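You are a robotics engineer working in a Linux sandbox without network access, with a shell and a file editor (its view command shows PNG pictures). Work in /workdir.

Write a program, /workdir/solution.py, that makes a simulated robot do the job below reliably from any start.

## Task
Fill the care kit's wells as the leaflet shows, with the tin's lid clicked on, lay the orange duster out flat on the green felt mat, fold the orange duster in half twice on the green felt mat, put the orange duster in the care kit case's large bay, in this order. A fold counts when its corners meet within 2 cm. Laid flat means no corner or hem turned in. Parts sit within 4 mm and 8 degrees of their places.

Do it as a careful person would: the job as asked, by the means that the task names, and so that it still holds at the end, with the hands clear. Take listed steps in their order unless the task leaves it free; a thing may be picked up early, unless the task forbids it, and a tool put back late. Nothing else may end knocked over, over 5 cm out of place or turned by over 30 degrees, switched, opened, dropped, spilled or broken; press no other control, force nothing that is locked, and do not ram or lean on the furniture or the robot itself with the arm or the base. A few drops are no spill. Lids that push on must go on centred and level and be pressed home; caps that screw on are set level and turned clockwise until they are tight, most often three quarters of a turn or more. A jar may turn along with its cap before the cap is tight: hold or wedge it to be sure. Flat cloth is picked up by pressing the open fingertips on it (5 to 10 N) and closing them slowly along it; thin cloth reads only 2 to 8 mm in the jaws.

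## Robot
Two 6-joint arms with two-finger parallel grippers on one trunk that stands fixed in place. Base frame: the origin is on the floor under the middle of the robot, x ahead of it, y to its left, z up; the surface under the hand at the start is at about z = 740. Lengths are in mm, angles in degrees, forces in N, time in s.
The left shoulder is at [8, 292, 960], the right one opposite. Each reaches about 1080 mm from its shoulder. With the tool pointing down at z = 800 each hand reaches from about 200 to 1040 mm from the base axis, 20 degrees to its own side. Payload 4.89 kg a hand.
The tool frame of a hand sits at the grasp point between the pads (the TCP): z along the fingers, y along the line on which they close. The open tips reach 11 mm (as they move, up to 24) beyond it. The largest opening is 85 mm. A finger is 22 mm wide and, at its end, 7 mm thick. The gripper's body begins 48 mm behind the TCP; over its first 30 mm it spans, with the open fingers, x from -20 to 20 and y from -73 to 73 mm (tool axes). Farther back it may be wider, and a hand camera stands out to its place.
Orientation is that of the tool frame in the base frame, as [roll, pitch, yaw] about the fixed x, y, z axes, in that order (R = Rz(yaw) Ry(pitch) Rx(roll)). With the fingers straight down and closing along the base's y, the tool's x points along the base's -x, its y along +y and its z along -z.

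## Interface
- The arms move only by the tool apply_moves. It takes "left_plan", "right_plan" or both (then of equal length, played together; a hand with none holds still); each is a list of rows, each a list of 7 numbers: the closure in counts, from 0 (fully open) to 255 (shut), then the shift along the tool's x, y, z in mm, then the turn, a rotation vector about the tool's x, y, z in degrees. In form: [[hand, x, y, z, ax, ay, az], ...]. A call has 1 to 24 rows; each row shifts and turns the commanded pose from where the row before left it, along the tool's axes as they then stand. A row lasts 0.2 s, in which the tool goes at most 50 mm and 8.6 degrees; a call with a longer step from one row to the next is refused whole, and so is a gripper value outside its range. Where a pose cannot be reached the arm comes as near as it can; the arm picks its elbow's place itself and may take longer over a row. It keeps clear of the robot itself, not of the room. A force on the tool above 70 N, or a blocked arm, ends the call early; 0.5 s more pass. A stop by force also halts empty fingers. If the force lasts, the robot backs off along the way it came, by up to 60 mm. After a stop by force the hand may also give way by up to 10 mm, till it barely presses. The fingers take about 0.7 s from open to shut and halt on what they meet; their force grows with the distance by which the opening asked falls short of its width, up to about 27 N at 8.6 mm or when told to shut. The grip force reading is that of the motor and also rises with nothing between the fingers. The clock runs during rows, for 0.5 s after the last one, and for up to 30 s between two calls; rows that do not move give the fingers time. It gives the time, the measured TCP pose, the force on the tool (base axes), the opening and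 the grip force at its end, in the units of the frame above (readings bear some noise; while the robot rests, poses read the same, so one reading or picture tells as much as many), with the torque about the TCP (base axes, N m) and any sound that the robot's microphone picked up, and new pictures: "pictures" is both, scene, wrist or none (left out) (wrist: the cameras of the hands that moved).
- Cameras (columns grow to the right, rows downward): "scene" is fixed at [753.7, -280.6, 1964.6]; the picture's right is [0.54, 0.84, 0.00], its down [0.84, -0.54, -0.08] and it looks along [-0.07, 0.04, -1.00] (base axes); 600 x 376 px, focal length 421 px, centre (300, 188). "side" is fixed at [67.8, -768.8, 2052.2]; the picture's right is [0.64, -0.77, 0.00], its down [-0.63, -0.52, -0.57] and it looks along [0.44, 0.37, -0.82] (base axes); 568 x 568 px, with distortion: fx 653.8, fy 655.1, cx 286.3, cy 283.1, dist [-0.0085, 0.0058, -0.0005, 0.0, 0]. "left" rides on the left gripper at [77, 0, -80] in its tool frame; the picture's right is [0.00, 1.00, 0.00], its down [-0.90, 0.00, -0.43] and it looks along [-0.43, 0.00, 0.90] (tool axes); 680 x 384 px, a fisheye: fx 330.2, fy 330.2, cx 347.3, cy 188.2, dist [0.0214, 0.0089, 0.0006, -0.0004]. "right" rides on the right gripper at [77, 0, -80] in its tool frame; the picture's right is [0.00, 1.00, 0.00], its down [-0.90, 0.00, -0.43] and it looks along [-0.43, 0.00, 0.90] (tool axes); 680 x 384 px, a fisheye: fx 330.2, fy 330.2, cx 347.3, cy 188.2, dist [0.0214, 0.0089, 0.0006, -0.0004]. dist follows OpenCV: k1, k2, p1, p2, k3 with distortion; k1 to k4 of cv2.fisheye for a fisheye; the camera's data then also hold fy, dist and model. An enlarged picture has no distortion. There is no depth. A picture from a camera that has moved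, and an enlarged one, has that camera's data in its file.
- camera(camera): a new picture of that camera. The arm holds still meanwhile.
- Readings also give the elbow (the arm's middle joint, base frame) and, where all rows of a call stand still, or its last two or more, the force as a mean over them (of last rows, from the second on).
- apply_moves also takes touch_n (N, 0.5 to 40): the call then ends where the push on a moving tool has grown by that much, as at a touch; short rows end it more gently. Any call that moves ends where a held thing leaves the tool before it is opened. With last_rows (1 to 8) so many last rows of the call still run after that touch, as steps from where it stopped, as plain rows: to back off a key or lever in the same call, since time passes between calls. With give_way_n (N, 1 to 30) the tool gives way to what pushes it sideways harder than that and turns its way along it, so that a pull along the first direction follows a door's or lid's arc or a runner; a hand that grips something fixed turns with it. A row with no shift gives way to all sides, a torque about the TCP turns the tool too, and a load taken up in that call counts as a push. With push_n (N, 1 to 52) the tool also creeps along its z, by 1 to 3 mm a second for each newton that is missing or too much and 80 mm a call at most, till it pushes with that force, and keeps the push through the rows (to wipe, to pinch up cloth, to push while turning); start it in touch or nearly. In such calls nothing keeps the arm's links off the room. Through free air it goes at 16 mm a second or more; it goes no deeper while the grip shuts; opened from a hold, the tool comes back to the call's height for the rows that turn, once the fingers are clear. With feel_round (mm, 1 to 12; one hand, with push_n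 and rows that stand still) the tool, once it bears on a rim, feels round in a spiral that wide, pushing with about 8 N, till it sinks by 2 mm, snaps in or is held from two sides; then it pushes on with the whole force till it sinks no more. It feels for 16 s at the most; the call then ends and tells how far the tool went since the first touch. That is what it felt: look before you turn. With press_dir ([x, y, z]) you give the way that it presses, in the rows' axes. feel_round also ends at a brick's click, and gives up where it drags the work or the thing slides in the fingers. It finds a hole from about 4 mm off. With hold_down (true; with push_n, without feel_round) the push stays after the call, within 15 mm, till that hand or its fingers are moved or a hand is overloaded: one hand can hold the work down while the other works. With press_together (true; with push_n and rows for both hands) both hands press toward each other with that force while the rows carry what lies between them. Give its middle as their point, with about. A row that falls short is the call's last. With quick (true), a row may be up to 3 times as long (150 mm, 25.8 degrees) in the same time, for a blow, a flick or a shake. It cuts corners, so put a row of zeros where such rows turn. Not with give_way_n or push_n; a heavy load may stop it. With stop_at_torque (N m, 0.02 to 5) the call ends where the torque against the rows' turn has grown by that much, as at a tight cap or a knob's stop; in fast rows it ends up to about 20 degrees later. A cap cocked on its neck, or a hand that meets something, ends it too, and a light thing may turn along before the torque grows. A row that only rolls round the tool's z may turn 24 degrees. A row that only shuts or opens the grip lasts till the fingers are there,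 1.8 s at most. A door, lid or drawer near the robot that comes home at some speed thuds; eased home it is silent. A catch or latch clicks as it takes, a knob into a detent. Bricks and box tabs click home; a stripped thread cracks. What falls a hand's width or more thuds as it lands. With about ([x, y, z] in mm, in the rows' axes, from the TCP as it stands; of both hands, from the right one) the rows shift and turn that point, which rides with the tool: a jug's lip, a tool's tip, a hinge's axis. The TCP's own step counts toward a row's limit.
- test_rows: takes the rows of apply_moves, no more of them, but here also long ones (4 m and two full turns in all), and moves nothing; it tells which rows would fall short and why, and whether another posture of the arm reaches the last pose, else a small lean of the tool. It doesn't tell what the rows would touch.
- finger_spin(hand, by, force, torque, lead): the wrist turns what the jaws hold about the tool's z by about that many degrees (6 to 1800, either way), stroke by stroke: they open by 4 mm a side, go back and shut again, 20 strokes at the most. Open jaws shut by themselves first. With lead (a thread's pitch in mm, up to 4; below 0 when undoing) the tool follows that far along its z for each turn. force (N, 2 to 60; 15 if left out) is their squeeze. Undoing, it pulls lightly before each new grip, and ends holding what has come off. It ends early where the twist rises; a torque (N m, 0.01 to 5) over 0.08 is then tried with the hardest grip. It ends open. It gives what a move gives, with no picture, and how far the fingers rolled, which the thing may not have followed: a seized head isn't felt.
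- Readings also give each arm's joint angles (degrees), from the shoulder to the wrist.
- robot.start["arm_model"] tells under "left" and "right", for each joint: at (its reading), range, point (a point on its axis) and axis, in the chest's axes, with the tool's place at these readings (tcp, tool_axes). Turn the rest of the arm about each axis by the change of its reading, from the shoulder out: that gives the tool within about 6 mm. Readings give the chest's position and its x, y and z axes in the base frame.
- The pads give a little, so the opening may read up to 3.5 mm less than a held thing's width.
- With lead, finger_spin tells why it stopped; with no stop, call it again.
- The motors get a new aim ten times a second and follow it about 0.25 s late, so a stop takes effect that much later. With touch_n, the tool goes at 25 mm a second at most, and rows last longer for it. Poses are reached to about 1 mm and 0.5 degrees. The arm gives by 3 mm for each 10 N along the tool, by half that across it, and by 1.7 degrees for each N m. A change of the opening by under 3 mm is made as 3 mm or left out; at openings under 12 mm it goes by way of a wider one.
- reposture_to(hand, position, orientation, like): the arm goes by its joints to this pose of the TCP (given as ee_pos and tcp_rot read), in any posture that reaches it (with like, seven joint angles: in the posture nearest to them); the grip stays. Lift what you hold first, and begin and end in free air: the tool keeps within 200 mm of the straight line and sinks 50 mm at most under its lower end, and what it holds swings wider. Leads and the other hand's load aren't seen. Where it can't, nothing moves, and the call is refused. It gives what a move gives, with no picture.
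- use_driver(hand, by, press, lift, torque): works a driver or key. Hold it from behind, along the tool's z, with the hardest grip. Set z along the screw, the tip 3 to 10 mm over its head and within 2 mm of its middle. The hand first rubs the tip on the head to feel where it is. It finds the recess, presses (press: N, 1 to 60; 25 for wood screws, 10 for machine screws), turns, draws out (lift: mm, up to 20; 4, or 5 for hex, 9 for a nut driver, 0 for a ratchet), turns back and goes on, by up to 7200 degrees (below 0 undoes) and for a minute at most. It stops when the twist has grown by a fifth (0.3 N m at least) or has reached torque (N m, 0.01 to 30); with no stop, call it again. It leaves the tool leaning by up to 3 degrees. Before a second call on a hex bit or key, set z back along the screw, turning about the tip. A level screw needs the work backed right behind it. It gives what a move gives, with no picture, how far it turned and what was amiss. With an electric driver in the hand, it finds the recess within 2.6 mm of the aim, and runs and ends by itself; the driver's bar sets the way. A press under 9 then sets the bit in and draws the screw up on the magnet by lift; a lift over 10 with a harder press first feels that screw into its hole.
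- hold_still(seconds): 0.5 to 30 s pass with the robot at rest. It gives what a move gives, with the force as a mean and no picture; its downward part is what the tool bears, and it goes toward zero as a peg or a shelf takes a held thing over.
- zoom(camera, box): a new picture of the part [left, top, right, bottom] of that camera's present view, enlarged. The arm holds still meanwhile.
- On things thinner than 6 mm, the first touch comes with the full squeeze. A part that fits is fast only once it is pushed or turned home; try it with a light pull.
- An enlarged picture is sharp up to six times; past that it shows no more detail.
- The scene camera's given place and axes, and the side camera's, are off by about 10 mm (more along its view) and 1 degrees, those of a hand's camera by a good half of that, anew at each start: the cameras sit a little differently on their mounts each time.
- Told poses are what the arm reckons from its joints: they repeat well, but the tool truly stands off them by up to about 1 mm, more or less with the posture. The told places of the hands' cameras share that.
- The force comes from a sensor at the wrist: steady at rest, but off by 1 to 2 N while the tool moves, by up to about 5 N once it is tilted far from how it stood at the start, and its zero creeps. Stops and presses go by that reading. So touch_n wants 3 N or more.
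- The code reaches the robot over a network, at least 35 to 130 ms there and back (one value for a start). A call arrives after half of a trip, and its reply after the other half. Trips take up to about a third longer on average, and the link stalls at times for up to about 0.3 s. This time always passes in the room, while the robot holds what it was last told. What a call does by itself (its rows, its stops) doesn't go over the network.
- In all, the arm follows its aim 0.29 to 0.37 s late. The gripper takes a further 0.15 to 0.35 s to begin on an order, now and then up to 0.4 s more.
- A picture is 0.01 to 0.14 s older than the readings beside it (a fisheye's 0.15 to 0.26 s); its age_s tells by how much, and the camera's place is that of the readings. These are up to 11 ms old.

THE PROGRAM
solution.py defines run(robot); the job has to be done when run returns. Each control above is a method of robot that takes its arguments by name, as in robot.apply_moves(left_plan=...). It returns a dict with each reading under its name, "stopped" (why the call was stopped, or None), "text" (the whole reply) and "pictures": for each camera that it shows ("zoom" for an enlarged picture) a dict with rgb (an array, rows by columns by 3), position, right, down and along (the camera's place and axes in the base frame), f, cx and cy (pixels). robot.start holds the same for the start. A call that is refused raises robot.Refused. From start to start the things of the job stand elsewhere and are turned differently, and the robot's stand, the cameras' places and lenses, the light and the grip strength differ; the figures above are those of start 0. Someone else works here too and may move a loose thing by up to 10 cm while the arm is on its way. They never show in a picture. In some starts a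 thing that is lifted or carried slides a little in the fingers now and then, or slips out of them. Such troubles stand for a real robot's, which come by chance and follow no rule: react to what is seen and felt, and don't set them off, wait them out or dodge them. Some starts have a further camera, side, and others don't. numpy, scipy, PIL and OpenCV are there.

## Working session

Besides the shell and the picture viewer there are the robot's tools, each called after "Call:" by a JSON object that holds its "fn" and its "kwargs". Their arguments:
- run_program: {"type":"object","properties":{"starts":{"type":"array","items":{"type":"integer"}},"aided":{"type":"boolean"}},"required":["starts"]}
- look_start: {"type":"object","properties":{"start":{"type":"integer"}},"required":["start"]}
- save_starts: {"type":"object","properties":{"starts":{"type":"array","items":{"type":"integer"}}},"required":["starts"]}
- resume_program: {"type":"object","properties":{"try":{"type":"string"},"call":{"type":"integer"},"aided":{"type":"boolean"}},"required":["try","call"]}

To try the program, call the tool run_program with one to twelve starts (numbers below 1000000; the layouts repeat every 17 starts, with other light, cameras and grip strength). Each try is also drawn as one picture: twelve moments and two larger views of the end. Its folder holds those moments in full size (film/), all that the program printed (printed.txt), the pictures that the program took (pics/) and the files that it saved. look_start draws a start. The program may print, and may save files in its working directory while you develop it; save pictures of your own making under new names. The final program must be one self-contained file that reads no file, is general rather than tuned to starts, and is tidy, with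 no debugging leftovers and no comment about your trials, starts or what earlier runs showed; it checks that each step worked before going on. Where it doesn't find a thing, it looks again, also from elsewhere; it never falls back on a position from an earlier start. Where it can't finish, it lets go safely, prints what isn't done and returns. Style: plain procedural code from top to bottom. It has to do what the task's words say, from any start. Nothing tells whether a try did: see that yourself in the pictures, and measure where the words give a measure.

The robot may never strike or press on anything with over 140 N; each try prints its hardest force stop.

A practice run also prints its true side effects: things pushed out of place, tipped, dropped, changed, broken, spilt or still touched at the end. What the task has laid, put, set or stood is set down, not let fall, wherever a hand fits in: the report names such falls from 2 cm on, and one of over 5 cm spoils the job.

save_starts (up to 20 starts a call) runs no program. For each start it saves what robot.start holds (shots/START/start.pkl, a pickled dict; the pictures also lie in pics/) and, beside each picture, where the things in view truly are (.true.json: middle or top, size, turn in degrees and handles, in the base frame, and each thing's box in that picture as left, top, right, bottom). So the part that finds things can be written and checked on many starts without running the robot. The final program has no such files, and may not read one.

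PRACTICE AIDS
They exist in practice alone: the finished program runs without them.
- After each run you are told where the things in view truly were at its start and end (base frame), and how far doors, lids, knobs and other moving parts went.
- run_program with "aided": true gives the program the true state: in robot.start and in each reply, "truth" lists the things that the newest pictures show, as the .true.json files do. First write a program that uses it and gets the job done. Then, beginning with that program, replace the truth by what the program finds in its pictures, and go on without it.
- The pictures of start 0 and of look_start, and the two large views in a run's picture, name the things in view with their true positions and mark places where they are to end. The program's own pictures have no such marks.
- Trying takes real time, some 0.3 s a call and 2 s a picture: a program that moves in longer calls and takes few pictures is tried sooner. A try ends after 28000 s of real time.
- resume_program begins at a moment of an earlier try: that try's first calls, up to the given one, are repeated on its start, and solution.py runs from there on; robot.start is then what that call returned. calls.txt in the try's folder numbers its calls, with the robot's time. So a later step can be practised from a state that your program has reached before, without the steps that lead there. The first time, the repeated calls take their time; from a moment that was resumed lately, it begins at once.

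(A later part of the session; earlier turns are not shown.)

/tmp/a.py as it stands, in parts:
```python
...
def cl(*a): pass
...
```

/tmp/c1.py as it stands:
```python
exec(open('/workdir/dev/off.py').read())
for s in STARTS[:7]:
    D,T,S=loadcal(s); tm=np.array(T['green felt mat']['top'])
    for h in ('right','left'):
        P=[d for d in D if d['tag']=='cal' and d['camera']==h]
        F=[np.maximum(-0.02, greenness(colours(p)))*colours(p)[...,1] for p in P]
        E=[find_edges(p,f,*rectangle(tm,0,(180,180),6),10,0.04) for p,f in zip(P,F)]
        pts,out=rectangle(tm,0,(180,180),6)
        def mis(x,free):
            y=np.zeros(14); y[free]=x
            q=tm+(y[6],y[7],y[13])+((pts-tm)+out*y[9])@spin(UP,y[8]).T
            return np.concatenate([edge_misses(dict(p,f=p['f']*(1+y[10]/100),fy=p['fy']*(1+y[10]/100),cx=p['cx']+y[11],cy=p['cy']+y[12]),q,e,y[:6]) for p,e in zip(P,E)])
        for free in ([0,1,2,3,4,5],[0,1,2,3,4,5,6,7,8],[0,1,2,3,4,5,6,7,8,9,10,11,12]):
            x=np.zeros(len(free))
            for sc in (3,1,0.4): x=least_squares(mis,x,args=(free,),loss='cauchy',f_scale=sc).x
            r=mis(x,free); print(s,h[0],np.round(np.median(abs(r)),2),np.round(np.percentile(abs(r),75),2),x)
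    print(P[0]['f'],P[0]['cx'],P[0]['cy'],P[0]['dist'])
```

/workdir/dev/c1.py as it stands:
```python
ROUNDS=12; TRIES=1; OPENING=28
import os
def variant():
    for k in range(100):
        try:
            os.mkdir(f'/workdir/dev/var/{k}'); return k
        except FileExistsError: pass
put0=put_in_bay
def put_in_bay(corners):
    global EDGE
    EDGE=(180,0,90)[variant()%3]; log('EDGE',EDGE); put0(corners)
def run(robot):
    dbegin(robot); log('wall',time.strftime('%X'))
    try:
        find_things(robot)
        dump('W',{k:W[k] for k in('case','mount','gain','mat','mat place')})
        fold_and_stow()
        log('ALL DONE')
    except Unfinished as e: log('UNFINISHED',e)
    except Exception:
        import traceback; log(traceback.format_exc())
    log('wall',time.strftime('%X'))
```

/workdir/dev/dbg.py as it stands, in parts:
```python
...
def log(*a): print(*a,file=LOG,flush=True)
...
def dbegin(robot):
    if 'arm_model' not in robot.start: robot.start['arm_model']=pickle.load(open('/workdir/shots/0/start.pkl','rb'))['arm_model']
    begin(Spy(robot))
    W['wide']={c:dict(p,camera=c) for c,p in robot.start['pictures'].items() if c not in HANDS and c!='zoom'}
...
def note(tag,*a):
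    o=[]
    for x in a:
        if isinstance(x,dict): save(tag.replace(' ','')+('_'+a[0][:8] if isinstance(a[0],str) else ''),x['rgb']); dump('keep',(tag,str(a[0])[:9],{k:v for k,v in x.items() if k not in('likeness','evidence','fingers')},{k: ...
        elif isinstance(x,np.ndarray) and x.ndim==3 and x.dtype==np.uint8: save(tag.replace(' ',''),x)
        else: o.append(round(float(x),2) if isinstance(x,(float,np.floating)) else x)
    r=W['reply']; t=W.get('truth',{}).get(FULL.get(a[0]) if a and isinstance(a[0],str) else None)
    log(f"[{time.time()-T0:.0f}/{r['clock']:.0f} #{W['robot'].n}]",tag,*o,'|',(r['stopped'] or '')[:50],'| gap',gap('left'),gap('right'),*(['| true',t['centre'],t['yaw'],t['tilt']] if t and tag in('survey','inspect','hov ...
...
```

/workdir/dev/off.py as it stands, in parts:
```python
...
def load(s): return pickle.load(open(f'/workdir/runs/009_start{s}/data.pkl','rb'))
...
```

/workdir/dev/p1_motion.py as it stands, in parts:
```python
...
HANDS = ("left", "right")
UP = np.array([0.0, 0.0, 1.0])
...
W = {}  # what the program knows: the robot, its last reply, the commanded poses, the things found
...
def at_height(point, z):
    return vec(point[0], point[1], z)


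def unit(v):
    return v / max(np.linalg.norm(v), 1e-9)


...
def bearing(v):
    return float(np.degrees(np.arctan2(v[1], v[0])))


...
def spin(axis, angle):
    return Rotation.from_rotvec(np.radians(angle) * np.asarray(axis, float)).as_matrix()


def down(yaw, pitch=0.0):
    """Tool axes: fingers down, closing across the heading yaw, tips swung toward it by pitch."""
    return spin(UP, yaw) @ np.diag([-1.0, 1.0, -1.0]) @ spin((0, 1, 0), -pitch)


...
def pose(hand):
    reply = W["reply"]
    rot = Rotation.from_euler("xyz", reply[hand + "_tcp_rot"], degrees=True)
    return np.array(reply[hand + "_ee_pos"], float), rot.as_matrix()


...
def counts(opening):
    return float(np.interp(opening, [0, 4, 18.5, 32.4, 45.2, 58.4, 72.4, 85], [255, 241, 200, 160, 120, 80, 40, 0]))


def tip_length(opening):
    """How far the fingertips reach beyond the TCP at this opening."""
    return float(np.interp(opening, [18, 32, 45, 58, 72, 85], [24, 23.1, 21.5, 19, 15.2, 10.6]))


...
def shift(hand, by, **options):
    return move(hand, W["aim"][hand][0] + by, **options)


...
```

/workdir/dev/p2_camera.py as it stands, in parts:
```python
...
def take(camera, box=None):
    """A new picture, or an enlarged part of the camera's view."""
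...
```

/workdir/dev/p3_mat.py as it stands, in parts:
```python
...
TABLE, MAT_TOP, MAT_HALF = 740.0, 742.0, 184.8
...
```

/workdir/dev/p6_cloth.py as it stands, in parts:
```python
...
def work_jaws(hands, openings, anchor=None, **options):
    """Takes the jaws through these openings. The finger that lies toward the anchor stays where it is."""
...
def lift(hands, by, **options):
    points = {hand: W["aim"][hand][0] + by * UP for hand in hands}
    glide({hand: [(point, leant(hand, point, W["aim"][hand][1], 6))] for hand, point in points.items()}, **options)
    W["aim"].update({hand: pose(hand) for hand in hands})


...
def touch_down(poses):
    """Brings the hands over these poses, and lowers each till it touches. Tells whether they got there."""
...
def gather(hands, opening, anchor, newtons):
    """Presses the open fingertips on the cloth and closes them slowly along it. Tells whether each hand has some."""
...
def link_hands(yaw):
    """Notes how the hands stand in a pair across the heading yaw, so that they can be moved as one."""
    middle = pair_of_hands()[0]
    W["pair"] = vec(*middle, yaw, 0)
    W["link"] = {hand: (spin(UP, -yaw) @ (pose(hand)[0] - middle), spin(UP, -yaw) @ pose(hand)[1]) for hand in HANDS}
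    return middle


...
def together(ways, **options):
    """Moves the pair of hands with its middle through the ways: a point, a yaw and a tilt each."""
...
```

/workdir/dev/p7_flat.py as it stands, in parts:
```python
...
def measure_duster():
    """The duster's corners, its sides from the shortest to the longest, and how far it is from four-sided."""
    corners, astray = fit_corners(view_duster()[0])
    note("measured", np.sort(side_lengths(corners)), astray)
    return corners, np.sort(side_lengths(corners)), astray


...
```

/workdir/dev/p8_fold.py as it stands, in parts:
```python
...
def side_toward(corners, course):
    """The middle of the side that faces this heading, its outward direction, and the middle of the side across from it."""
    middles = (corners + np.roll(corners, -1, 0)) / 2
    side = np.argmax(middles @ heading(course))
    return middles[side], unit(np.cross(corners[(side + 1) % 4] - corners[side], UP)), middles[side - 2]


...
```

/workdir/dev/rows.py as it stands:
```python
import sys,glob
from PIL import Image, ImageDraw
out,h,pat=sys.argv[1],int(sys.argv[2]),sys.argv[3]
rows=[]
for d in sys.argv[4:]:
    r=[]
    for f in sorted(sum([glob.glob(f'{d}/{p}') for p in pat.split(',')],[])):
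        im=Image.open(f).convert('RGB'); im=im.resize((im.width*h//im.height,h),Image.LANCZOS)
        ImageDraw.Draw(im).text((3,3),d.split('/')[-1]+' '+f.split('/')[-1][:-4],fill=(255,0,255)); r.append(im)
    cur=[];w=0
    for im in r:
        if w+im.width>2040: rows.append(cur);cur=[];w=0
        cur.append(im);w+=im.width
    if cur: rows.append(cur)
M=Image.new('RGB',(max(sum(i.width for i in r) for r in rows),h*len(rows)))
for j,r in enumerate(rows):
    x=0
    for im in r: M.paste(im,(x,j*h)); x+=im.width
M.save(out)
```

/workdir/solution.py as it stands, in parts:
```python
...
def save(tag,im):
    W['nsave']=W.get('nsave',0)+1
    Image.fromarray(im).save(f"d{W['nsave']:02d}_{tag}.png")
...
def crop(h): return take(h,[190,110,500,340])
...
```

View /workdir/pics/a.png

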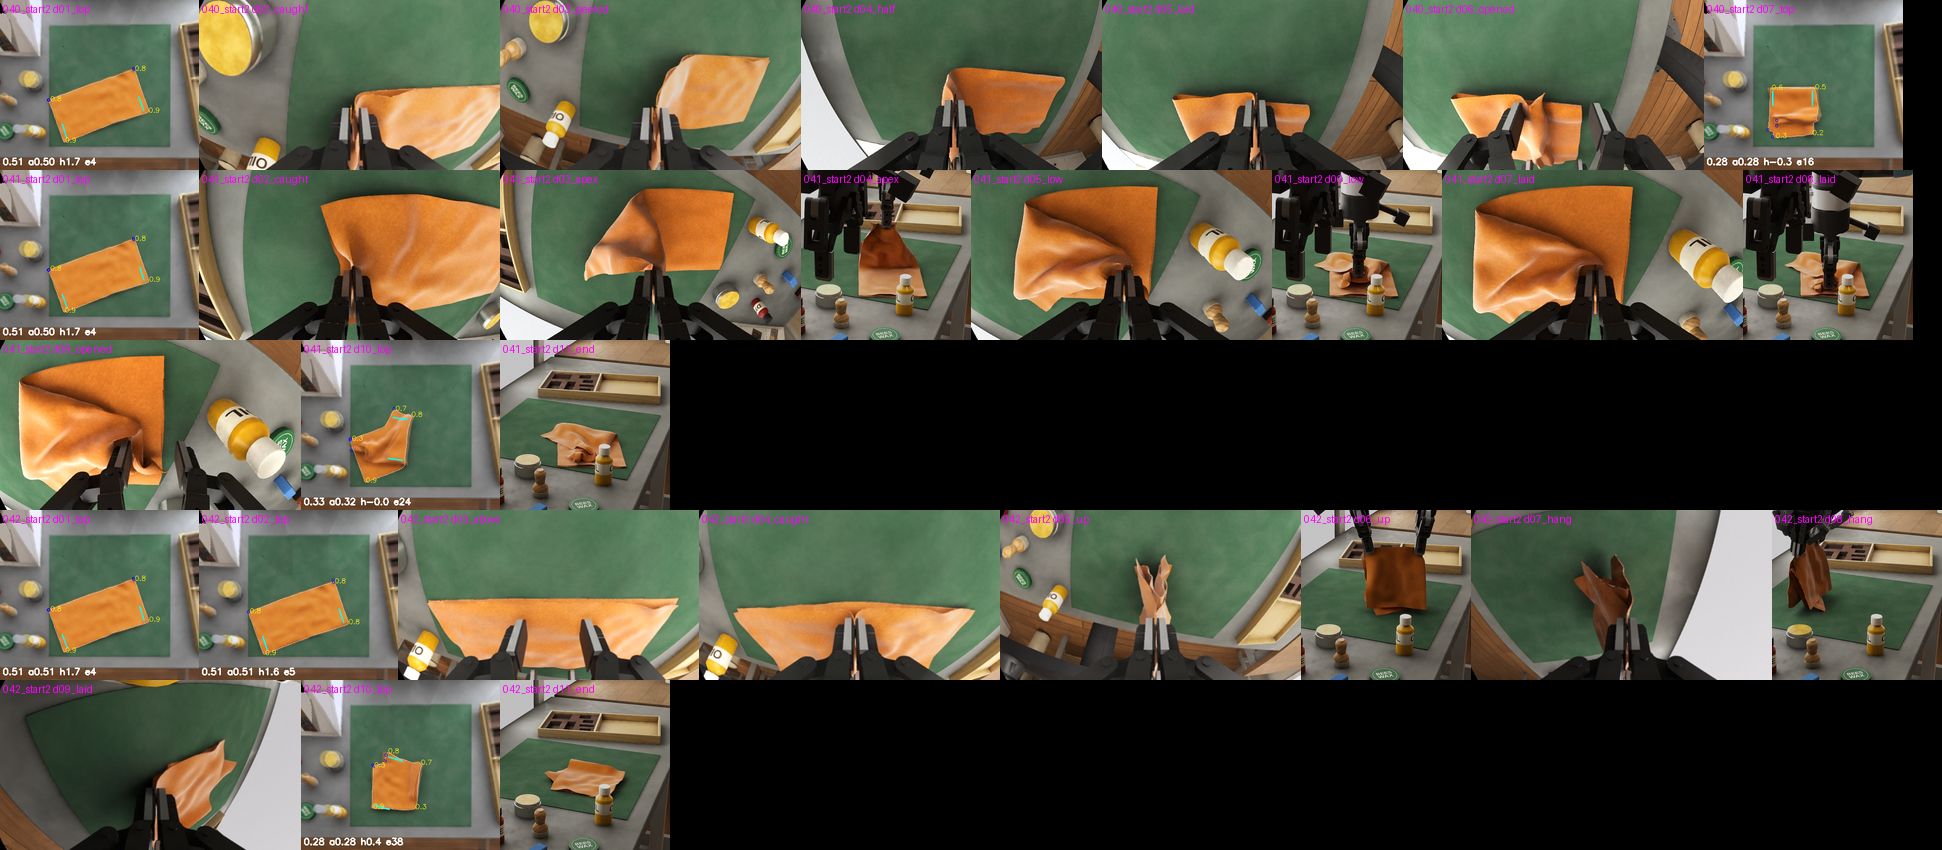

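```bash
cd /workdir; ls dev/old dev/old/*/ | head -50; ls runs/040_start2; grep -n -A60 'def lift_end' runs/040_start2/solution.py 2>/dev/null | head -90; grep -l 'def lift_end' -r dev runs/04[0-3]* 2>/dev/null
```

```text
dev/old:
p1_motion.py
p2_camera.py
p3_mat.py
p4_parts.py
p5_kit.py
p6_cloth.py
p6_v19.txt
p6_v2.py
p7_flat.py
p7_v19.txt
p8_fold.py
p8_v1.py
p8_v19.txt
p8_v2.py
p8_v3.py
p9_main.py
v46
v47

dev/old/v46/:
dbg.py
p1_motion.py
p2_camera.py
p3_mat.py
p4_parts.py
p5_kit.py
p6_cloth.py
p7_flat.py
p8_fold.py
p9_main.py

dev/old/v47/:
p1_motion.py
p2_camera.py
p3_mat.py
p4_parts.py
p5_kit.py
p6_cloth.py
p7_flat.py
p8_fold.py
p9_main.py
calls.txt
d01_top.png
d02_caught.png
d03_peeled.png
d04_half.png
d05_laid.png
d06_opened.png
d07_top.png
film
film.png
log.txt
pics
printed.txt
solution.py
views.pkl
1653:def lift_end(corners, opening, roll):
1654-    """Takes the doubled duster by its left end. Tells whether the hand at the open corner has both layers."""
1655-    end, outward, _ = side_toward(corners, 110)
1656-    yaw, half = bearing(-outward), side_lengths(corners).min() / 2 - 17
1657-    grips = {hand: (end + SIDE[hand] * half * heading(yaw + 90), yaw - 90 * SIDE[hand], 9) for hand in HANDS}
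1658-    if catch(grips, outward, opening, roll):
1659-        middle = link_hands(yaw)
1660-        note("caught", take("left")); cl()
1661-        together([(middle - 35 * outward + 70 * UP, yaw, 0)], step=15, rest=1)
1662-        note("peeled", take("left")); cl()
1663-        if gap("left") > 2.5:
1664-            return middle, outward
1665-        together([(middle - 3 * UP, yaw, 0)], step=15)
1666-    work_jaws(HANDS, np.linspace(0, opening, 6), -outward)
1667-    lift(HANDS, 60, step=20)
1668-    return None
1669-
1670-
1671-def fold_second(middle, outward, held):
1672-    """Lays the lower half of the lifted duster on the mat, and doubles the upper half back over it."""
1673-    yaw, hanging = bearing(-outward), DUSTER - held
1674-
1675-    def stage(ahead, up):
1676-        return beside_mat(ahead, 50, MAT_TOP + tip_length(0) + up), 0, 0
1677-
1678-    if (together([(middle - 70 * outward + (hanging + 10) * UP, yaw / 2, 0), stage(-175, hanging + 26)], step=25, rest=4)
1679-            or together([stage(-111, hanging - 19), stage(14, hanging - 144)], step=15, rest=2)):
1680-        return bring_back(HANDS)
1681-    seen = outline_of([take(hand) for hand in HANDS], W["mat"] + 3 * UP)
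1682-    end = np.clip(np.percentile(seen[0][:, 0], 8) - W["mat"][0], -185, -120) if seen else -152
1683-    note("half", end, take("right")); cl()
1684-    radius = DUSTER / 2 - held
1685-    together([stage(end + 135 - ahead * radius, up * radius + 8) for ahead, up in ((0.25, 0.72), (0.62, 0.4), (0.92, 0.04))], step=12, rest=1)
1686-    note("laid", take("right")); cl()
1687-    work_jaws(HANDS, np.linspace(0, held + 6, 6), heading(0))
1688-    note("opened", take("right")); cl()
1689-    lift(HANDS, 60, step=20)
1690-
1691-
1692-def put_in_bay(corners):
1693-    """Takes the folded duster by its last fold, and lays it into the large bay."""
1694-    edge, outward, _ = side_toward(corners, 0)
1695-    bay = case_point(*BAY[:2], FLOOR)
1696-    course = min(W["case"][3] + vec(0, 180), key=lambda course: heading(course) @ (bay - W["base"]["right"]))
1697-    last = nearest_yaw("right", bay, W["case"][3] - 90, 360)
1698-    last = last if abs(last - azimuth("right", bay)) < 155 else nearest_yaw("right", bay, last)
1699-    first = min(bearing(outward) + vec(-90, 90), key=lambda yaw: abs(yaw - last))
1700-
1701-    def stage(tips, yaw, tilt=0):
1702-        axes = leant("right", tips + tip_length(0) * UP, spin(heading(course + 90), tilt) @ down(yaw))
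1703-        return tips - tip_length(0) * axes[:, 2], axes
1704-
1705-    def lay(*ways):
1706-        return {"right": [stage(bay + ahead * heading(course) + up * UP, last, tilt) for ahead, up, tilt in ways]}
1707-
1708-    park("left")
1709-    if not catch({"right": (edge, first, 0)}, outward, 22, 0):
1710-        return let_go(["right"], 24)
1711-    peel = [stage(edge - inward * outward + up * UP, first) for inward, up in ((40, 45), (105, 115), (105, 230))]
1712-    if glide({"right": peel}, step=15) or glide(lay((-66, 230, 0), (-66, 140, 0)), step=25, rest=3):
1713-        return bring_back(["right"])
dev/old/p8_v3.py
runs/040_start2/solution.py
runs/041_start2/solution.py
runs/042_start2/solution.py
runs/043_start2/solution.py
```

```bash
cd /workdir/runs; grep -B3 -A3 smoothed 04[78]*/log.txt | grep -v cloth | cut -c1-150 | head -60; which gcc g++ cc clang; python3 -c "import mujoco" ; python3 -c "import numba"
```

```text
048_start5/log.txt-[888/222 #112] slid [124.   -1.3   0. ] [-4.6 -0.6  7.8] [-4.2  0.7  9. ] [ 79.9 133.6  25.6] [ 68.9 -89.9  24.6] |  | gap 12.0 12.
048_start5/log.txt-[902/227 #117] flat? 1.03 [272.7 268.4 276.1 274.9] 21.5 |  | gap 84.8 85.2
048_start5/log.txt:[932/238 #122] smoothed right [5.  1.6 2.7 3.7] |  | gap 84.8 71.2
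048_start5/log.txt-[941/242 #126] flat? 1.03 [273.8 269.9 274.4 276.7] 20.65 |  | gap 84.8 85.2
048_start5/log.txt-[966/250 #130] slid [12.5  1.2 -0. ] [-4.7  0.7  8. ] [-3.4 -1.5  7.9] [ 88.7 133.7  25.3] [ 75.8 -89.9  24.7] |  | gap 12.0 12.8which: no gcc in (/usr/local/sbin:/usr/local/bin:/usr/sbin:/usr/bin:/sbin:/bin)
which: no g++ in (/usr/local/sbin:/usr/local/bin:/usr/sbin:/usr/bin:/sbin:/bin)
which: no cc in (/usr/local/sbin:/usr/local/bin:/usr/sbin:/usr/bin:/sbin:/bin)
which: no clang in (/usr/local/sbin:/usr/local/bin:/usr/sbin:/usr/bin:/sbin:/bin)
Traceback (most recent call last):
  File "<string>", line 1, in <module>
    import numba
ModuleNotFoundError: No module named 'numba'
```

```bash
cd /workdir; python3 - <<'E'
from PIL import Image
fs=['d02_caught','d03_peeled','d05_laid','d06_opened']
ims=[Image.open(f'runs/040_start2/{f}.png').crop((170,130,520,384)).resize((700,508),Image.LANCZOS) for f in fs]
t=Image.open('runs/040_start2/d07_top.png').crop((80,150,260,320)).resize((538,508),Image.LANCZOS)
o=Image.new('RGB',(1940,1016))
for i,im in enumerate(ims): o.paste(im,(700*(i%2),508*(i//2)))
o.paste(t,(1400,0))
o.save('pics/a.png')
E
ls runs/040_start2/film runs/040_start2/pics; sed -n '/^def catch/,/^def let_go/p' runs/040_start2/solution.py
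```

```text
runs/040_start2/film:
00_0s.png
01_19s.png
02_33s.png
03_53s.png
04_78s.png
05_96s.png
06_107s.png
07_129s.png
08_157s.png
09_189s.png
10_212s.png
11_240s.png

runs/040_start2/pics:
131_right.json
131_right.png
134_left.json
134_left.png
135_right.json
135_right.png
142_left.json
142_left.png
144_left.json
144_left.png
148_left.json
148_left.png
149_right.json
149_right.png
150_right.json
150_right.png
152_right.json
152_right.png
154_right.json
154_right.png
159_left.json
159_left.png
160_right.json
160_right.png
def catch(grips, outward, opening, roll):
    """Takes all the layers at an edge, at a point, yaw and pitch for each hand. Tells whether each hand has cloth.

    The inner finger pins the cloth, and the outer one, rolled down onto the mat, sweeps the edge up against it."""
    ways = {}
    for hand, (edge, yaw, pitch) in grips.items():
        W["grip"][hand] = counts(opening)
        axes = spin(np.cross(UP, outward), roll) @ down(yaw, pitch)
        point = at_height(edge - (opening / 2 - 6) * outward, MAT_TOP + 4) - tip_length(opening) * axes[:, 2]
        high = point + 130 * UP - 30 * heading(yaw)
        ways[hand] = [(high, leant(hand, high, axes)), (point + 50 * UP, leant(hand, point + 50 * UP, axes, 6)), (point + 13 * UP, axes)]
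    return not glide(ways, within=10) and gather(grips, opening, -outward, 9)


def let_go(hands, opening=45):
```

View /workdir/pics/a.png

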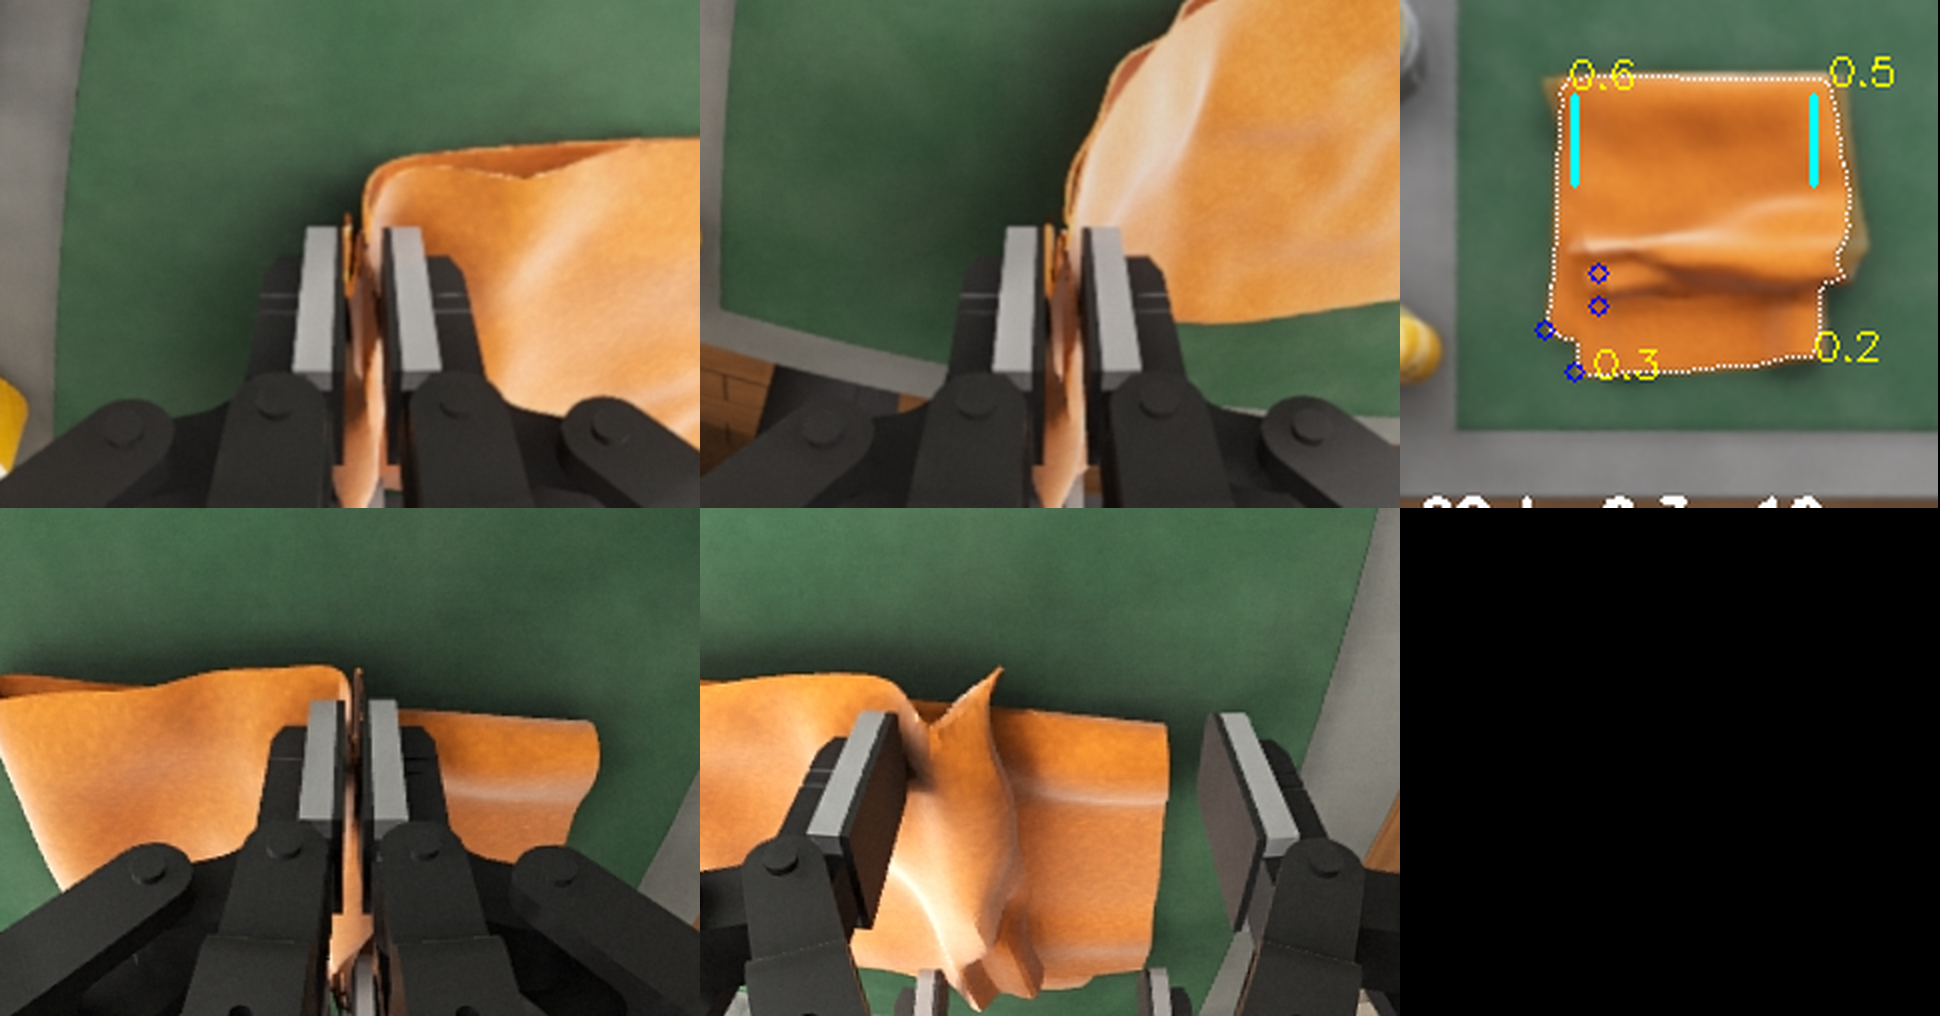

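```bash
cd /workdir/runs; for s in 27 10 6 3 0 15 16 5 33; do echo "$s: $(grep -m1 measured 048_start$s/log.txt | cut -c1-80)"; done; sed -n 110,125p 048_start27/calls.txt | cut -c1-120; ls 048_start27/*.pkl; cd ../dev; cat p2_camera.py | sed -n 1,200p; cat p9_main.py; grep -n -A22 'def park\|def rise\|def obstacles\|def clearance' p*.py | cut -d- -f3- | head -120
```

```text
27: [800/225 #118] measured [135.5 137.2 274.8 276.3] 3.33 |  | gap 85.3 85.3
10: [956/251 #127] measured [137.3 137.6 274.3 278. ] 5.58 |  | gap 85.2 85.2
6: [1103/264 #136] measured [135.5 137.5 269.3 282.6] 5.66 |  | gap 85.1 85.1
3: [830/234 #118] measured [137.5 138.  274.7 282.5] 6.18 |  | gap 85.3 85.3
0: [843/226 #118] measured [136.9 137.4 274.8 276.9] 3.79 |  | gap 85.2 84.8
15: [1052/280 #146] measured [136.9 137.6 276.  277.1] 5.6 |  | gap 85.2 85.2
16: [1577/345 #174] measured [137.3 137.6 274.1 275.7] 4.54 |  | gap 85.1 85.1
5: [1102/287 #150] measured [129.4 136.  272.1 277.6] 7.91 |  | gap 85.2 84.8
33: [1070/262 #142] measured [133.8 139.6 278.  281.8] 6.05 |  | gap 84.8 85.2
110 209.7 s camera
111 209.9 s camera
112 215.7 s apply_moves
113 218.0 s apply_moves
114 219.6 s apply_moves
115 221.3 s apply_moves
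116 225.0 s apply_moves
117 225.1 s camera
118 225.1 s camera
119 230.9 s apply_moves
120 232.1 s apply_moves
121 233.6 s apply_moves
122 235.3 s apply_moves
123 235.3 s zoom
124 235.4 s camera
125 238.0 s apply_moves
048_start27/W00.pkl
048_start27/keep07.pkl
048_start27/keep08.pkl
048_start27/keep10.pkl
048_start27/keep11.pkl
048_start27/keep12.pkl
048_start27/keep13.pkl
048_start27/keep14.pkl
048_start27/view01.pkl
048_start27/view02.pkl
048_start27/view03.pkl
048_start27/view04.pkl
048_start27/view05.pkl
048_start27/view06.pkl
048_start27/view09.pkl
048_start27/view15.pkl


# ---------------------------------------------------------------- cameras

CAMERA_PLACE = vec(77, 0, -80)
CAMERA_AXES = np.array([[0, -0.903, -0.43], [1, 0, 0], [0, -0.43, 0.903]])


def take(camera, box=None):
    """A new picture, or an enlarged part of the camera's view."""
    if box is None:
        picture = W["robot"].camera(camera=camera)["pictures"][camera]
    else:
        picture = W["robot"].zoom(camera=camera, box=[int(round(side)) for side in box])["pictures"]["zoom"]
    return dict(picture, camera=camera, gap=gap(camera) if camera in HANDS else None)


def frame(picture, mount=None):
    """The camera's place and axes (as columns), corrected by what is known of its mount."""
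    if mount is None:
        mount = W["mount"].get(picture["camera"], np.zeros(6))
    axes = np.column_stack([picture["right"], picture["down"], picture["along"]])
    return picture["position"] + axes @ mount[:3], axes @ Rotation.from_rotvec(mount[3:], degrees=True).as_matrix()


def lens(picture, radius):
    """Distorted radius for a ray's angle off the axis (fisheye) or its tangent (other lenses)."""
    k = picture.get("dist")
    if k is None:
        return radius
    r2 = radius * radius
    if picture["model"] == "fisheye":
        return radius * (1 + r2 * (k[0] + r2 * (k[1] + r2 * (k[2] + r2 * k[3]))))
    return radius * (1 + r2 * (k[0] + r2 * (k[1] + r2 * k[4])))


def project(picture, points, mount=None):
    """Pixel positions of points given in the base frame."""
    place, axes = frame(picture, mount)
    local = (np.asarray(points, float) - place) @ axes
    across = np.maximum(np.hypot(local[..., 0], local[..., 1]), 1e-9)
    if picture.get("model") == "fisheye":
        radius = np.arctan2(across, local[..., 2])
    else:
        radius = np.minimum(across / np.maximum(local[..., 2], 1e-3), 3.0)
    scale = lens(picture, radius) / across
    return np.stack([picture["cx"] + picture["f"] * scale * local[..., 0],
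                     picture["cy"] + picture.get("fy", picture["f"]) * scale * local[..., 1]], -1)


def rays(picture, pixels):
    """The camera's place and the unit directions in which it sees these pixels."""
    place, axes = frame(picture)
    pixels = np.asarray(pixels, float)
    x = (pixels[..., 0] - picture["cx"]) / picture["f"]
    y = (pixels[..., 1] - picture["cy"]) / picture.get("fy", picture["f"])
    seen = np.maximum(np.hypot(x, y), 1e-9)
    radius = seen.copy()
    for _ in range(6):
        radius = radius * seen / lens(picture, radius)
    angle = radius if picture.get("model") == "fisheye" else np.arctan(radius)
    local = np.stack([np.sin(angle) * x / seen, np.sin(angle) * y / seen, np.cos(angle)], -1)
    return place, local @ axes.T


def on_level(picture, pixels, z):
    place, directions = rays(picture, pixels)
    return place + directions * ((z - place[2]) / np.minimum(directions[..., 2:], -1e-3))


def grid(centre, half, cell):
    """Level points around the centre; rows run along x and columns along y."""
    half = np.broadcast_to(half, 2)
    x, y = (np.arange(-h, h + cell / 2, cell) for h in half)
    return np.stack(np.broadcast_arrays(centre[0] + x[:, None], centre[1] + y[None, :], centre[2]), -1)


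def sample(image, pixels):
    """The image's values at any array of pixel positions."""
    flat = pixels.reshape(-1, 2).astype(np.float32)
    table = np.vstack([flat, np.zeros((256 - len(flat) % 256, 2), np.float32)]).reshape(-1, 256, 2)
    values = cv2.remap(image, table, None, cv2.INTER_LINEAR, borderMode=cv2.BORDER_REPLICATE)
    return values.reshape(-1, *image.shape[2:])[:len(flat)].reshape(*pixels.shape[:-1], *image.shape[2:])


def in_view(picture, pixels):
    """Which pixels lie in the picture and clear of the hand's own fingers."""
    rows, columns = picture["rgb"].shape[:2]
    u, v = pixels[..., 0], pixels[..., 1]
    inside = (u > 2) & (u < columns - 3) & (v > 2) & (v < rows - 3)
    return inside & (sample(fingers(picture), pixels) == 0)


def fingers(picture):
    if "fingers" not in picture:
        plain = picture.get("model") != "fisheye"
        picture["fingers"] = np.zeros(picture["rgb"].shape[:2], np.uint8) if plain else finger_mask(picture)
    return picture["fingers"]


def finger_mask(picture):
    """The part of a hand's picture that its fingers and the lens's rim may cover."""
    rows, columns = picture["rgb"].shape[:2]
    mask = np.zeros((rows, columns), np.uint8)
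    place, axes = frame(picture, np.zeros(6))
    tool = axes @ CAMERA_AXES.T
    tcp = place - tool @ CAMERA_PLACE
    inner, tip = picture["gap"] / 2, tip_length(picture["gap"])
    for side in (-1, 1):
        for (y0, y1), (z0, z1), x in (((inner, inner + 8), (tip, tip - 40), 11),
                                      ((inner + 6, inner + 14), (tip - 18, tip - 45), 11),
                                      ((inner + 4, max(inner + 32, 55)), (tip - 44, -70), 19)):
            block = [(a, side * b, c) for a in (-x, x) for b in (y0, y1) for c in (z0, z1)]
            outline = cv2.convexHull(project(picture, tcp + np.array(block) @ tool.T).astype(np.int32))
            cv2.fillConvexPoly(mask, outline, 255)
    mask[rows - 8:] = 255
    v, u = np.mgrid[:rows, :columns]
    mask[np.hypot(u - picture["cx"], v - picture["cy"]) > 1.08 * picture["f"]] = 255
    return cv2.dilate(mask, np.ones((7, 7) if picture["camera"] in W["mount"] else (41, 41), np.uint8))


# ---------------------------------------------------------------- the job

def find_things(robot):
    """Finds the mat and the case, and fits the hand cameras' mounts to them."""
    find_mat(robot)
    park("right")
    calibrate("left")
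    park("left")
    pictures = calibrate("right")
    find_case()
    sights = [("mat", picture) for picture in pictures] + [("case", look_into_case(turn)) for turn in (0, -90, 90)]
    fit_outlines(sights, (7, 4, 2, 2), remount=True)
p5_kit.py:18:def rise(hand, z=CRUISE):
    point = W["aim"][hand][0]
    if point[2] < z - 1:
        go(hand, at_height(point, z))


p5_kit.py:24:def park(hand, busy=None):
    """Takes a hand off to its own side, well away from the place where the other one will be busy."""
    aside = 420 if busy is None else max(420, SIDE[hand] * (busy - W["mat"])[1] + 330)
    point = vec(min(W["mat"][0] - 130, 640), W["mat"][1] + SIDE[hand] * aside, 960)
    if np.linalg.norm(point - W["aim"][hand][0]) > 10:
        rise(hand)
        go(hand, point, 0)


def calibrate(hand):
    """Looks at the mat from four sides and fits the hand camera's mount to it."""
    for attempt in range(3):
        back = 40 * attempt
        pictures = [look(hand, beside_mat(ahead - back, SIDE[hand] * aside, z), SIDE[hand] * yaw)
                    for ahead, aside, z, yaw in ((-70, 20, 1060, 0), (-60, 110, 960, 80), (-110, 120, 900, 0),
                                                 (-60, 110, 960, -80))]
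        balance(hand, pictures)
        if fit_outlines([("mat", picture) for picture in pictures], (36, 14, 5, 3), remount=True) > 0.35:
            return pictures
    raise Unfinished(f"the {hand} camera doesn't make out the mat's edges")


def find_mat(robot):

p5_kit.py:139:def obstacles(without=None):
    """Points on the leaflet, the case and the parts, which the gripper has to keep clear of."""
    leaflet = [beside_mat(85 + 0.73 * up, left, TABLE + up) for up in range(0, 270, 10) for left in range(200, 640, 10)]
    loose = [body(name, *place) for name, place in W["parts"].items() if name != without]
    rim = placed(W["case"], rectangle(CASE, RIM, 8)[0])
    return np.vstack([leaflet, rim, *loose, *(body(*part) for part in seated_parts())])


p5_kit.py:147:def clearance(tips, axes, opening, points):
    """The least sideways distance from these points to a gripper with its fingertips at this place."""
    ahead, aside, up = ((points - tips) @ axes @ down(0)).T
    blocks = ((-3, -11, 11, opening / 2 + 8), (16, -13, 13, opening / 2 + 16), (38, -20, 20, opening / 2 + 34),
              (72, -45, 45, 60), (72, -105, 0, 25))
    return min(np.hypot(np.maximum(0, np.maximum(back - ahead, ahead - front)),
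                        np.maximum(0, np.abs(aside) - half))[up > level].min(initial=99)
               for level, back, front, half in blocks)


def grip_yaw(hand, name):
    """The yaw at which the hand best takes a part, and the room that it then has."""
    foot, axes = W["parts"][name]
    width, height = GRIPS[name]
    points = np.vstack([obstacles(name), W["duster"]])
    middle = azimuth(hand, foot)
    yaws = middle + (np.arange(-150, 151, 10) if is_round(name) else wrap(bearing(axes[:, 0]) - middle + vec(0, 180)))
    rooms = [clearance(foot + height * UP, down(yaw), width + 12, points) for yaw in yaws]
    best = np.argmax([min(room, 15) - abs(yaw - middle) / 30 - 50 * (abs(yaw - middle) > 165)
                      for yaw, room in zip(yaws, rooms)])
    return yaws[best], rooms[best]
```

```bash
cd /workdir/dev; mkdir -p old/v48; cp p*.py dbg.py c1.py old/v48/; cat > e1.py <<'E'
ROUNDS=9; TRIES=1; FROM='048_start27'
import os
def variant():
    for k in range(100):
        try:
            os.mkdir(f'/workdir/dev/var/{k}'); return k
        except FileExistsError: pass
VARIANTS=[(52,2.3),(44,2.6)]
def big(h): return take(h,[150,100,540,384])
def fold2(corners,opening,roll):
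    end,outward,far=side_toward(corners,80)
    along=np.cross(outward,UP)
    poses={}
    for hand,side,pitch in (('right',1,2),('left',-1,14)):
        W['grip'][hand]=counts(opening)
        axes=spin(np.cross(UP,outward),roll)@down(bearing(-side*along),pitch)
        spot=end+side*(68-15-pitch/3)*along-(opening/2-6)*outward
        poses[hand]=(at_height(spot,MAT_TOP+3+11*np.sin(np.radians(pitch)))-tip_length(opening)*axes[:,2],axes)
    if not touch_down(poses): log('no touch down'); return
    note('touched',big('right')); cl()
    gather(HANDS,opening,-outward,9)
    note('caught',big('right'),big('left')); cl()
    yaw=bearing(outward); middle=link_hands(yaw)
    tips=pose('right')[0]+tip_length(0)*pose('right')[1][:,2]
    held=(end-tips)@outward; radius=np.linalg.norm(far-end)/2-held; log('held',held,radius)
    def stage(a,u): return at_height(middle+(1+a)*radius*unit(far-end),MAT_TOP+tip_length(0)+8+u*radius),yaw,0
    together([stage(-0.55,0.5),stage(0,0.8)],step=12,rest=1)
    note('apex',big('right')); cl()
    together([stage(0.55,0.55),stage(0.88,0.2),stage(0.98,0)],step=12,rest=1)
    note('laid',big('right')); cl()
    work_jaws(HANDS,(0,20,40,60,60),outward)
    note('opened',big('right'),big('left')); cl()
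    lift(HANDS,22,step=10)
    note('lifted',big('right'),big('left')); cl()
    work_jaws(HANDS,(60,36,12,12),outward)
    for hand in HANDS: shift(hand,6*outward-12*UP); shift(hand,-24*UP,step=4,touch_n=4)
    work_jaws(HANDS,(12,12,*np.arange(18,73,6),72,72),outward,push_n=4)
    note('stroked',big('right'),big('left')); cl()
    lift(HANDS,70,step=25)
def run(robot):
    dbegin(robot); log('wall',time.strftime('%X'))
    try:
        W.update(pickle.load(open(f'/workdir/runs/{FROM}/W00.pkl','rb'))); W['missed']=[]
        v=VARIANTS[variant()]; log(v)
        fold2(measure_duster()[0],*v)
        corners=measure_duster()[0]
    except Exception:
        import traceback; log(traceback.format_exc())
    log('wall',time.strftime('%X'))
E
cat build.sh; cat /tmp/a.py | head -40; rm -rf var; mkdir var; ./build.sh e1.py
```

```text
#!/bin/bash
# usage: build.sh main.py [more]  -> solution.py with debug helpers
cd /workdir/dev
cat p[0-9]*.py dbg.py "$@" > ../solution.py
python3 -m py_compile ../solution.py
exec(open('/workdir/dev/mock.py').read())
import glob, traceback
ROUNDS=3; TRIES=1; EDGE=180; OPENING=28
def show(*a): pass
def cl(*a): pass
def crop(*a): pass
mock(2)
n=0
for f in sorted(glob.glob('/workdir/runs/020_start*/views.pkl')):
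    V=pickle.load(open(f,'rb'))
    for v in V[1:2]:
        W.update(v['W']); W['missed']=[]; W['mat place']=vec(*W['mat'],0)
        W['filled']=list(SHAPES); W['parts']={}
        W['robot'].r.pics={p['camera']:p for p in v['pictures']}
        t=time.time()
        try:
            W["in the way"]=obstacles()
            outline,creased=view_duster()
            merit,inward,grips=best_hem(outline,creased)
            print(f.split('/')[3],W['mat'],round(area(outline)/270**2,2),round(merit,2),flush=True)
            if grips: lay_by_hem(inward,grips)
        except Exception: traceback.print_exc()
    n+=1
    for c in range(4):
        k,o=square(beside_mat(-35,25,745),5,135,135)
        o=o[np.linalg.norm(o-k[c],axis=1)>18]
        view_duster(); print('smooth',smooth_corner(o,k),end=' ')
    print('fold1');view_duster(); fold_first(k)
    k,o=square(beside_mat(-85,32,745),-10,68,135)
    print('fold2');view_duster(); fold_second(k)
    k,o=square(beside_mat(-75,30,745),0,68,68)
    print('bay');view_duster(); put_in_bay(k); duster_at_case()
```

Call:
{"fn": "resume_program", "kwargs": {"try": "048_start27", "call": 116, "aided": true}}

```text
start 27: the program ran to its end; ended at 273 s after 36 calls; force stops 0; side effects: none; picture: runs/049_start27/film.png
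truly, at the start (base frame, mm): care kit case middle [774.0, -441.0, 754.0], turned -133.0 degrees; beeswax tin middle [638.0, 117.0, 755.0], turned -140.0 degrees; buffing brush middle [638.0, 256.0, 755.0], turned -159.0 degrees; leather oil bottle middle [751.0, 167.0, 778.0], turned -119.0 degrees; leather dye bottle middle [588.0, 321.0, 774.0], turned 49.0 degrees; wool dauber middle [782.0, 95.0, 766.0], turned 107.0 degrees; edge slicker middle [774.0, 376.0, 754.0], turned 168.0 degrees; suede eraser middle [781.0, 250.0, 757.0], turned -100.0 degrees; beeswax tin lid middle [663.0, 368.0, 744.0], turned 63.0 degrees; orange duster middle [706.0, -17.0, 761.0], its own corners [[618.0, 4.0, 760.0], [690.0, -18.0, 743.0], [696.0, -79.0, 743.0], [722.0, 78.0, 741.0]], 25% lying open; green felt mat top [770.0, -130.0, 742.0], turned -90.0 degrees; care kit case's large bay top [831.0, -494.0, 747.0], turned -133.0 degrees; kit leaflet middle [956.0, 290.0, 873.0], turned -90.0 degrees
truly, at the end (base frame, mm): care kit case middle [774.0, -441.0, 754.0], turned -133.0 degrees; beeswax tin middle [638.0, 117.0, 755.0], turned -140.0 degrees; buffing brush middle [638.0, 256.0, 755.0], turned -159.0 degrees; leather oil bottle middle [751.0, 167.0, 778.0], turned -119.0 degrees; leather dye bottle middle [588.0, 321.0, 774.0], turned 49.0 degrees; wool dauber middle [782.0, 95.0, 766.0], turned 107.0 degrees; edge slicker middle [774.0, 376.0, 754.0], turned 168.0 degrees; suede eraser middle [781.0, 250.0, 757.0], turned -100.0 degrees; beeswax tin lid middle [663.0, 368.0, 744.0], turned 63.0 degrees; orange duster middle [685.0, -146.0, 747.0], its own corners [[739.0, -241.0, 745.0], [731.0, -244.0, 744.0], [741.0, -176.0, 760.0], [745.0, -188.0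, 757.0]], 30% lying open; green felt mat top [770.0, -130.0, 742.0], turned -90.0 degrees; care kit case's large bay top [831.0, -494.0, 747.0], turned -133.0 degrees
```

```bash
cd /workdir; cut -c1-200 runs/049_start27/log.txt; python3 dev/rows.py pics/a.png 280 'd*.png' runs/049_start27
```

```text
wall 05:01:49
(52, 2.3)
   cloth  [[-40, -118, 3], [-40, -114, 3], [5, 154, 1], [8, 153, 2]] open 0.52 top 7.0 sides [  4. 273.   3. 276.] diag [277. 272.]
[1031/227 #4] measured [134.1 136.2 274.1 275.1] 4.36 |  | gap 85.3 85.3
[1057/238 #9] touched | stopped in row 6 (left hand): the force on the too | gap 52.4 52.4
   cloth  [[-40, -118, 3], [-40, -114, 3], [5, 154, 1], [8, 154, 2]] open 0.52 top 7.0 sides [  4. 273.   3. 277.] diag [277. 273.]
[1057/238 #9] down ([0.12, -0.16, -0.01], array([-0.5, -1.1,  0.1]), np.float64(766.1)) ([-0.06, -0.13, 0.03], array([-1.3,  0.2,  0.4]), np.float64(765.2)) | stopped in row 6 (left hand): the force o
[1087/241 #10] gathered ('left', [-117.0, 133.0, 27.0], 15) ('right', [-13.0, 114.0, 27.0], 3) |  | gap 3.1 2.4
[1104/242 #13] caught |  | gap 2.7 2.4
   cloth  [[-31, -111, 2], [-39, -114, 1], [-5, 108, 7], [-2, 108, 18]] open 0.43 top 32.0 sides [  9. 226.  11. 222.] diag [222. 227.]
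held 46.789302412980696 90.51736174365766
[1138/246 #15] apex |  | gap 2.7 2.4
   cloth  [[-31, -111, 2], [-39, -114, 2], [-22, 19, 79], [-18, 19, 90]] open 0.29 top 104.0 sides [  9. 155.  12. 158.] diag [152. 162.]
[1149/248 #16] SHORT left [-136.2   36.1  101.7] [14.2 80.9 69.8] 0.1  |  | gap 2.7 2.4
[1151/248 #17] laid |  | gap 2.7 2.4
   cloth  [[-31, -111, 2], [-39, -114, 2], [-23, 9, 74], [-20, 9, 86]] open 0.29 top 99.0 sides [  9. 144.  12. 148.] diag [141. 151.]
[1171/249 #20] opened |  | gap 59.8 59.5
   cloth  [[-31, -111, 3], [-39, -114, 2], [-29, -46, 18], [-25, -58, 15]] open 0.3 top 36.0 sides [ 9. 71. 13. 55.] diag [67. 59.]
[1180/251 #23] lifted |  | gap 59.8 59.5
   cloth  [[-31, -111, 3], [-39, -114, 2], [-29, -46, 18], [-25, -58, 15]] open 0.3 top 36.0 sides [ 9. 71. 13. 55.] diag [67. 59.]
[1206/262 #31] stroked |  | gap 71.1 72.1
   cloth  [[-31, -111, 3], [-39, -114, 2], [-29, -46, 18], [-25, -58, 15]] open 0.3 top 36.0 sides [ 9. 71. 13. 55.] diag [67. 59.]
   cloth  [[-31, -111, 3], [-39, -114, 2], [-29, -46, 18], [-25, -58, 15]] open 0.3 top 36.0 sides [ 9. 71. 13. 55.] diag [67. 59.]
[1228/273 #36] measured [131.7 143.4 149.7 156.9] 3.68 |  | gap 85.3 84.7
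wall 05:05:15
```

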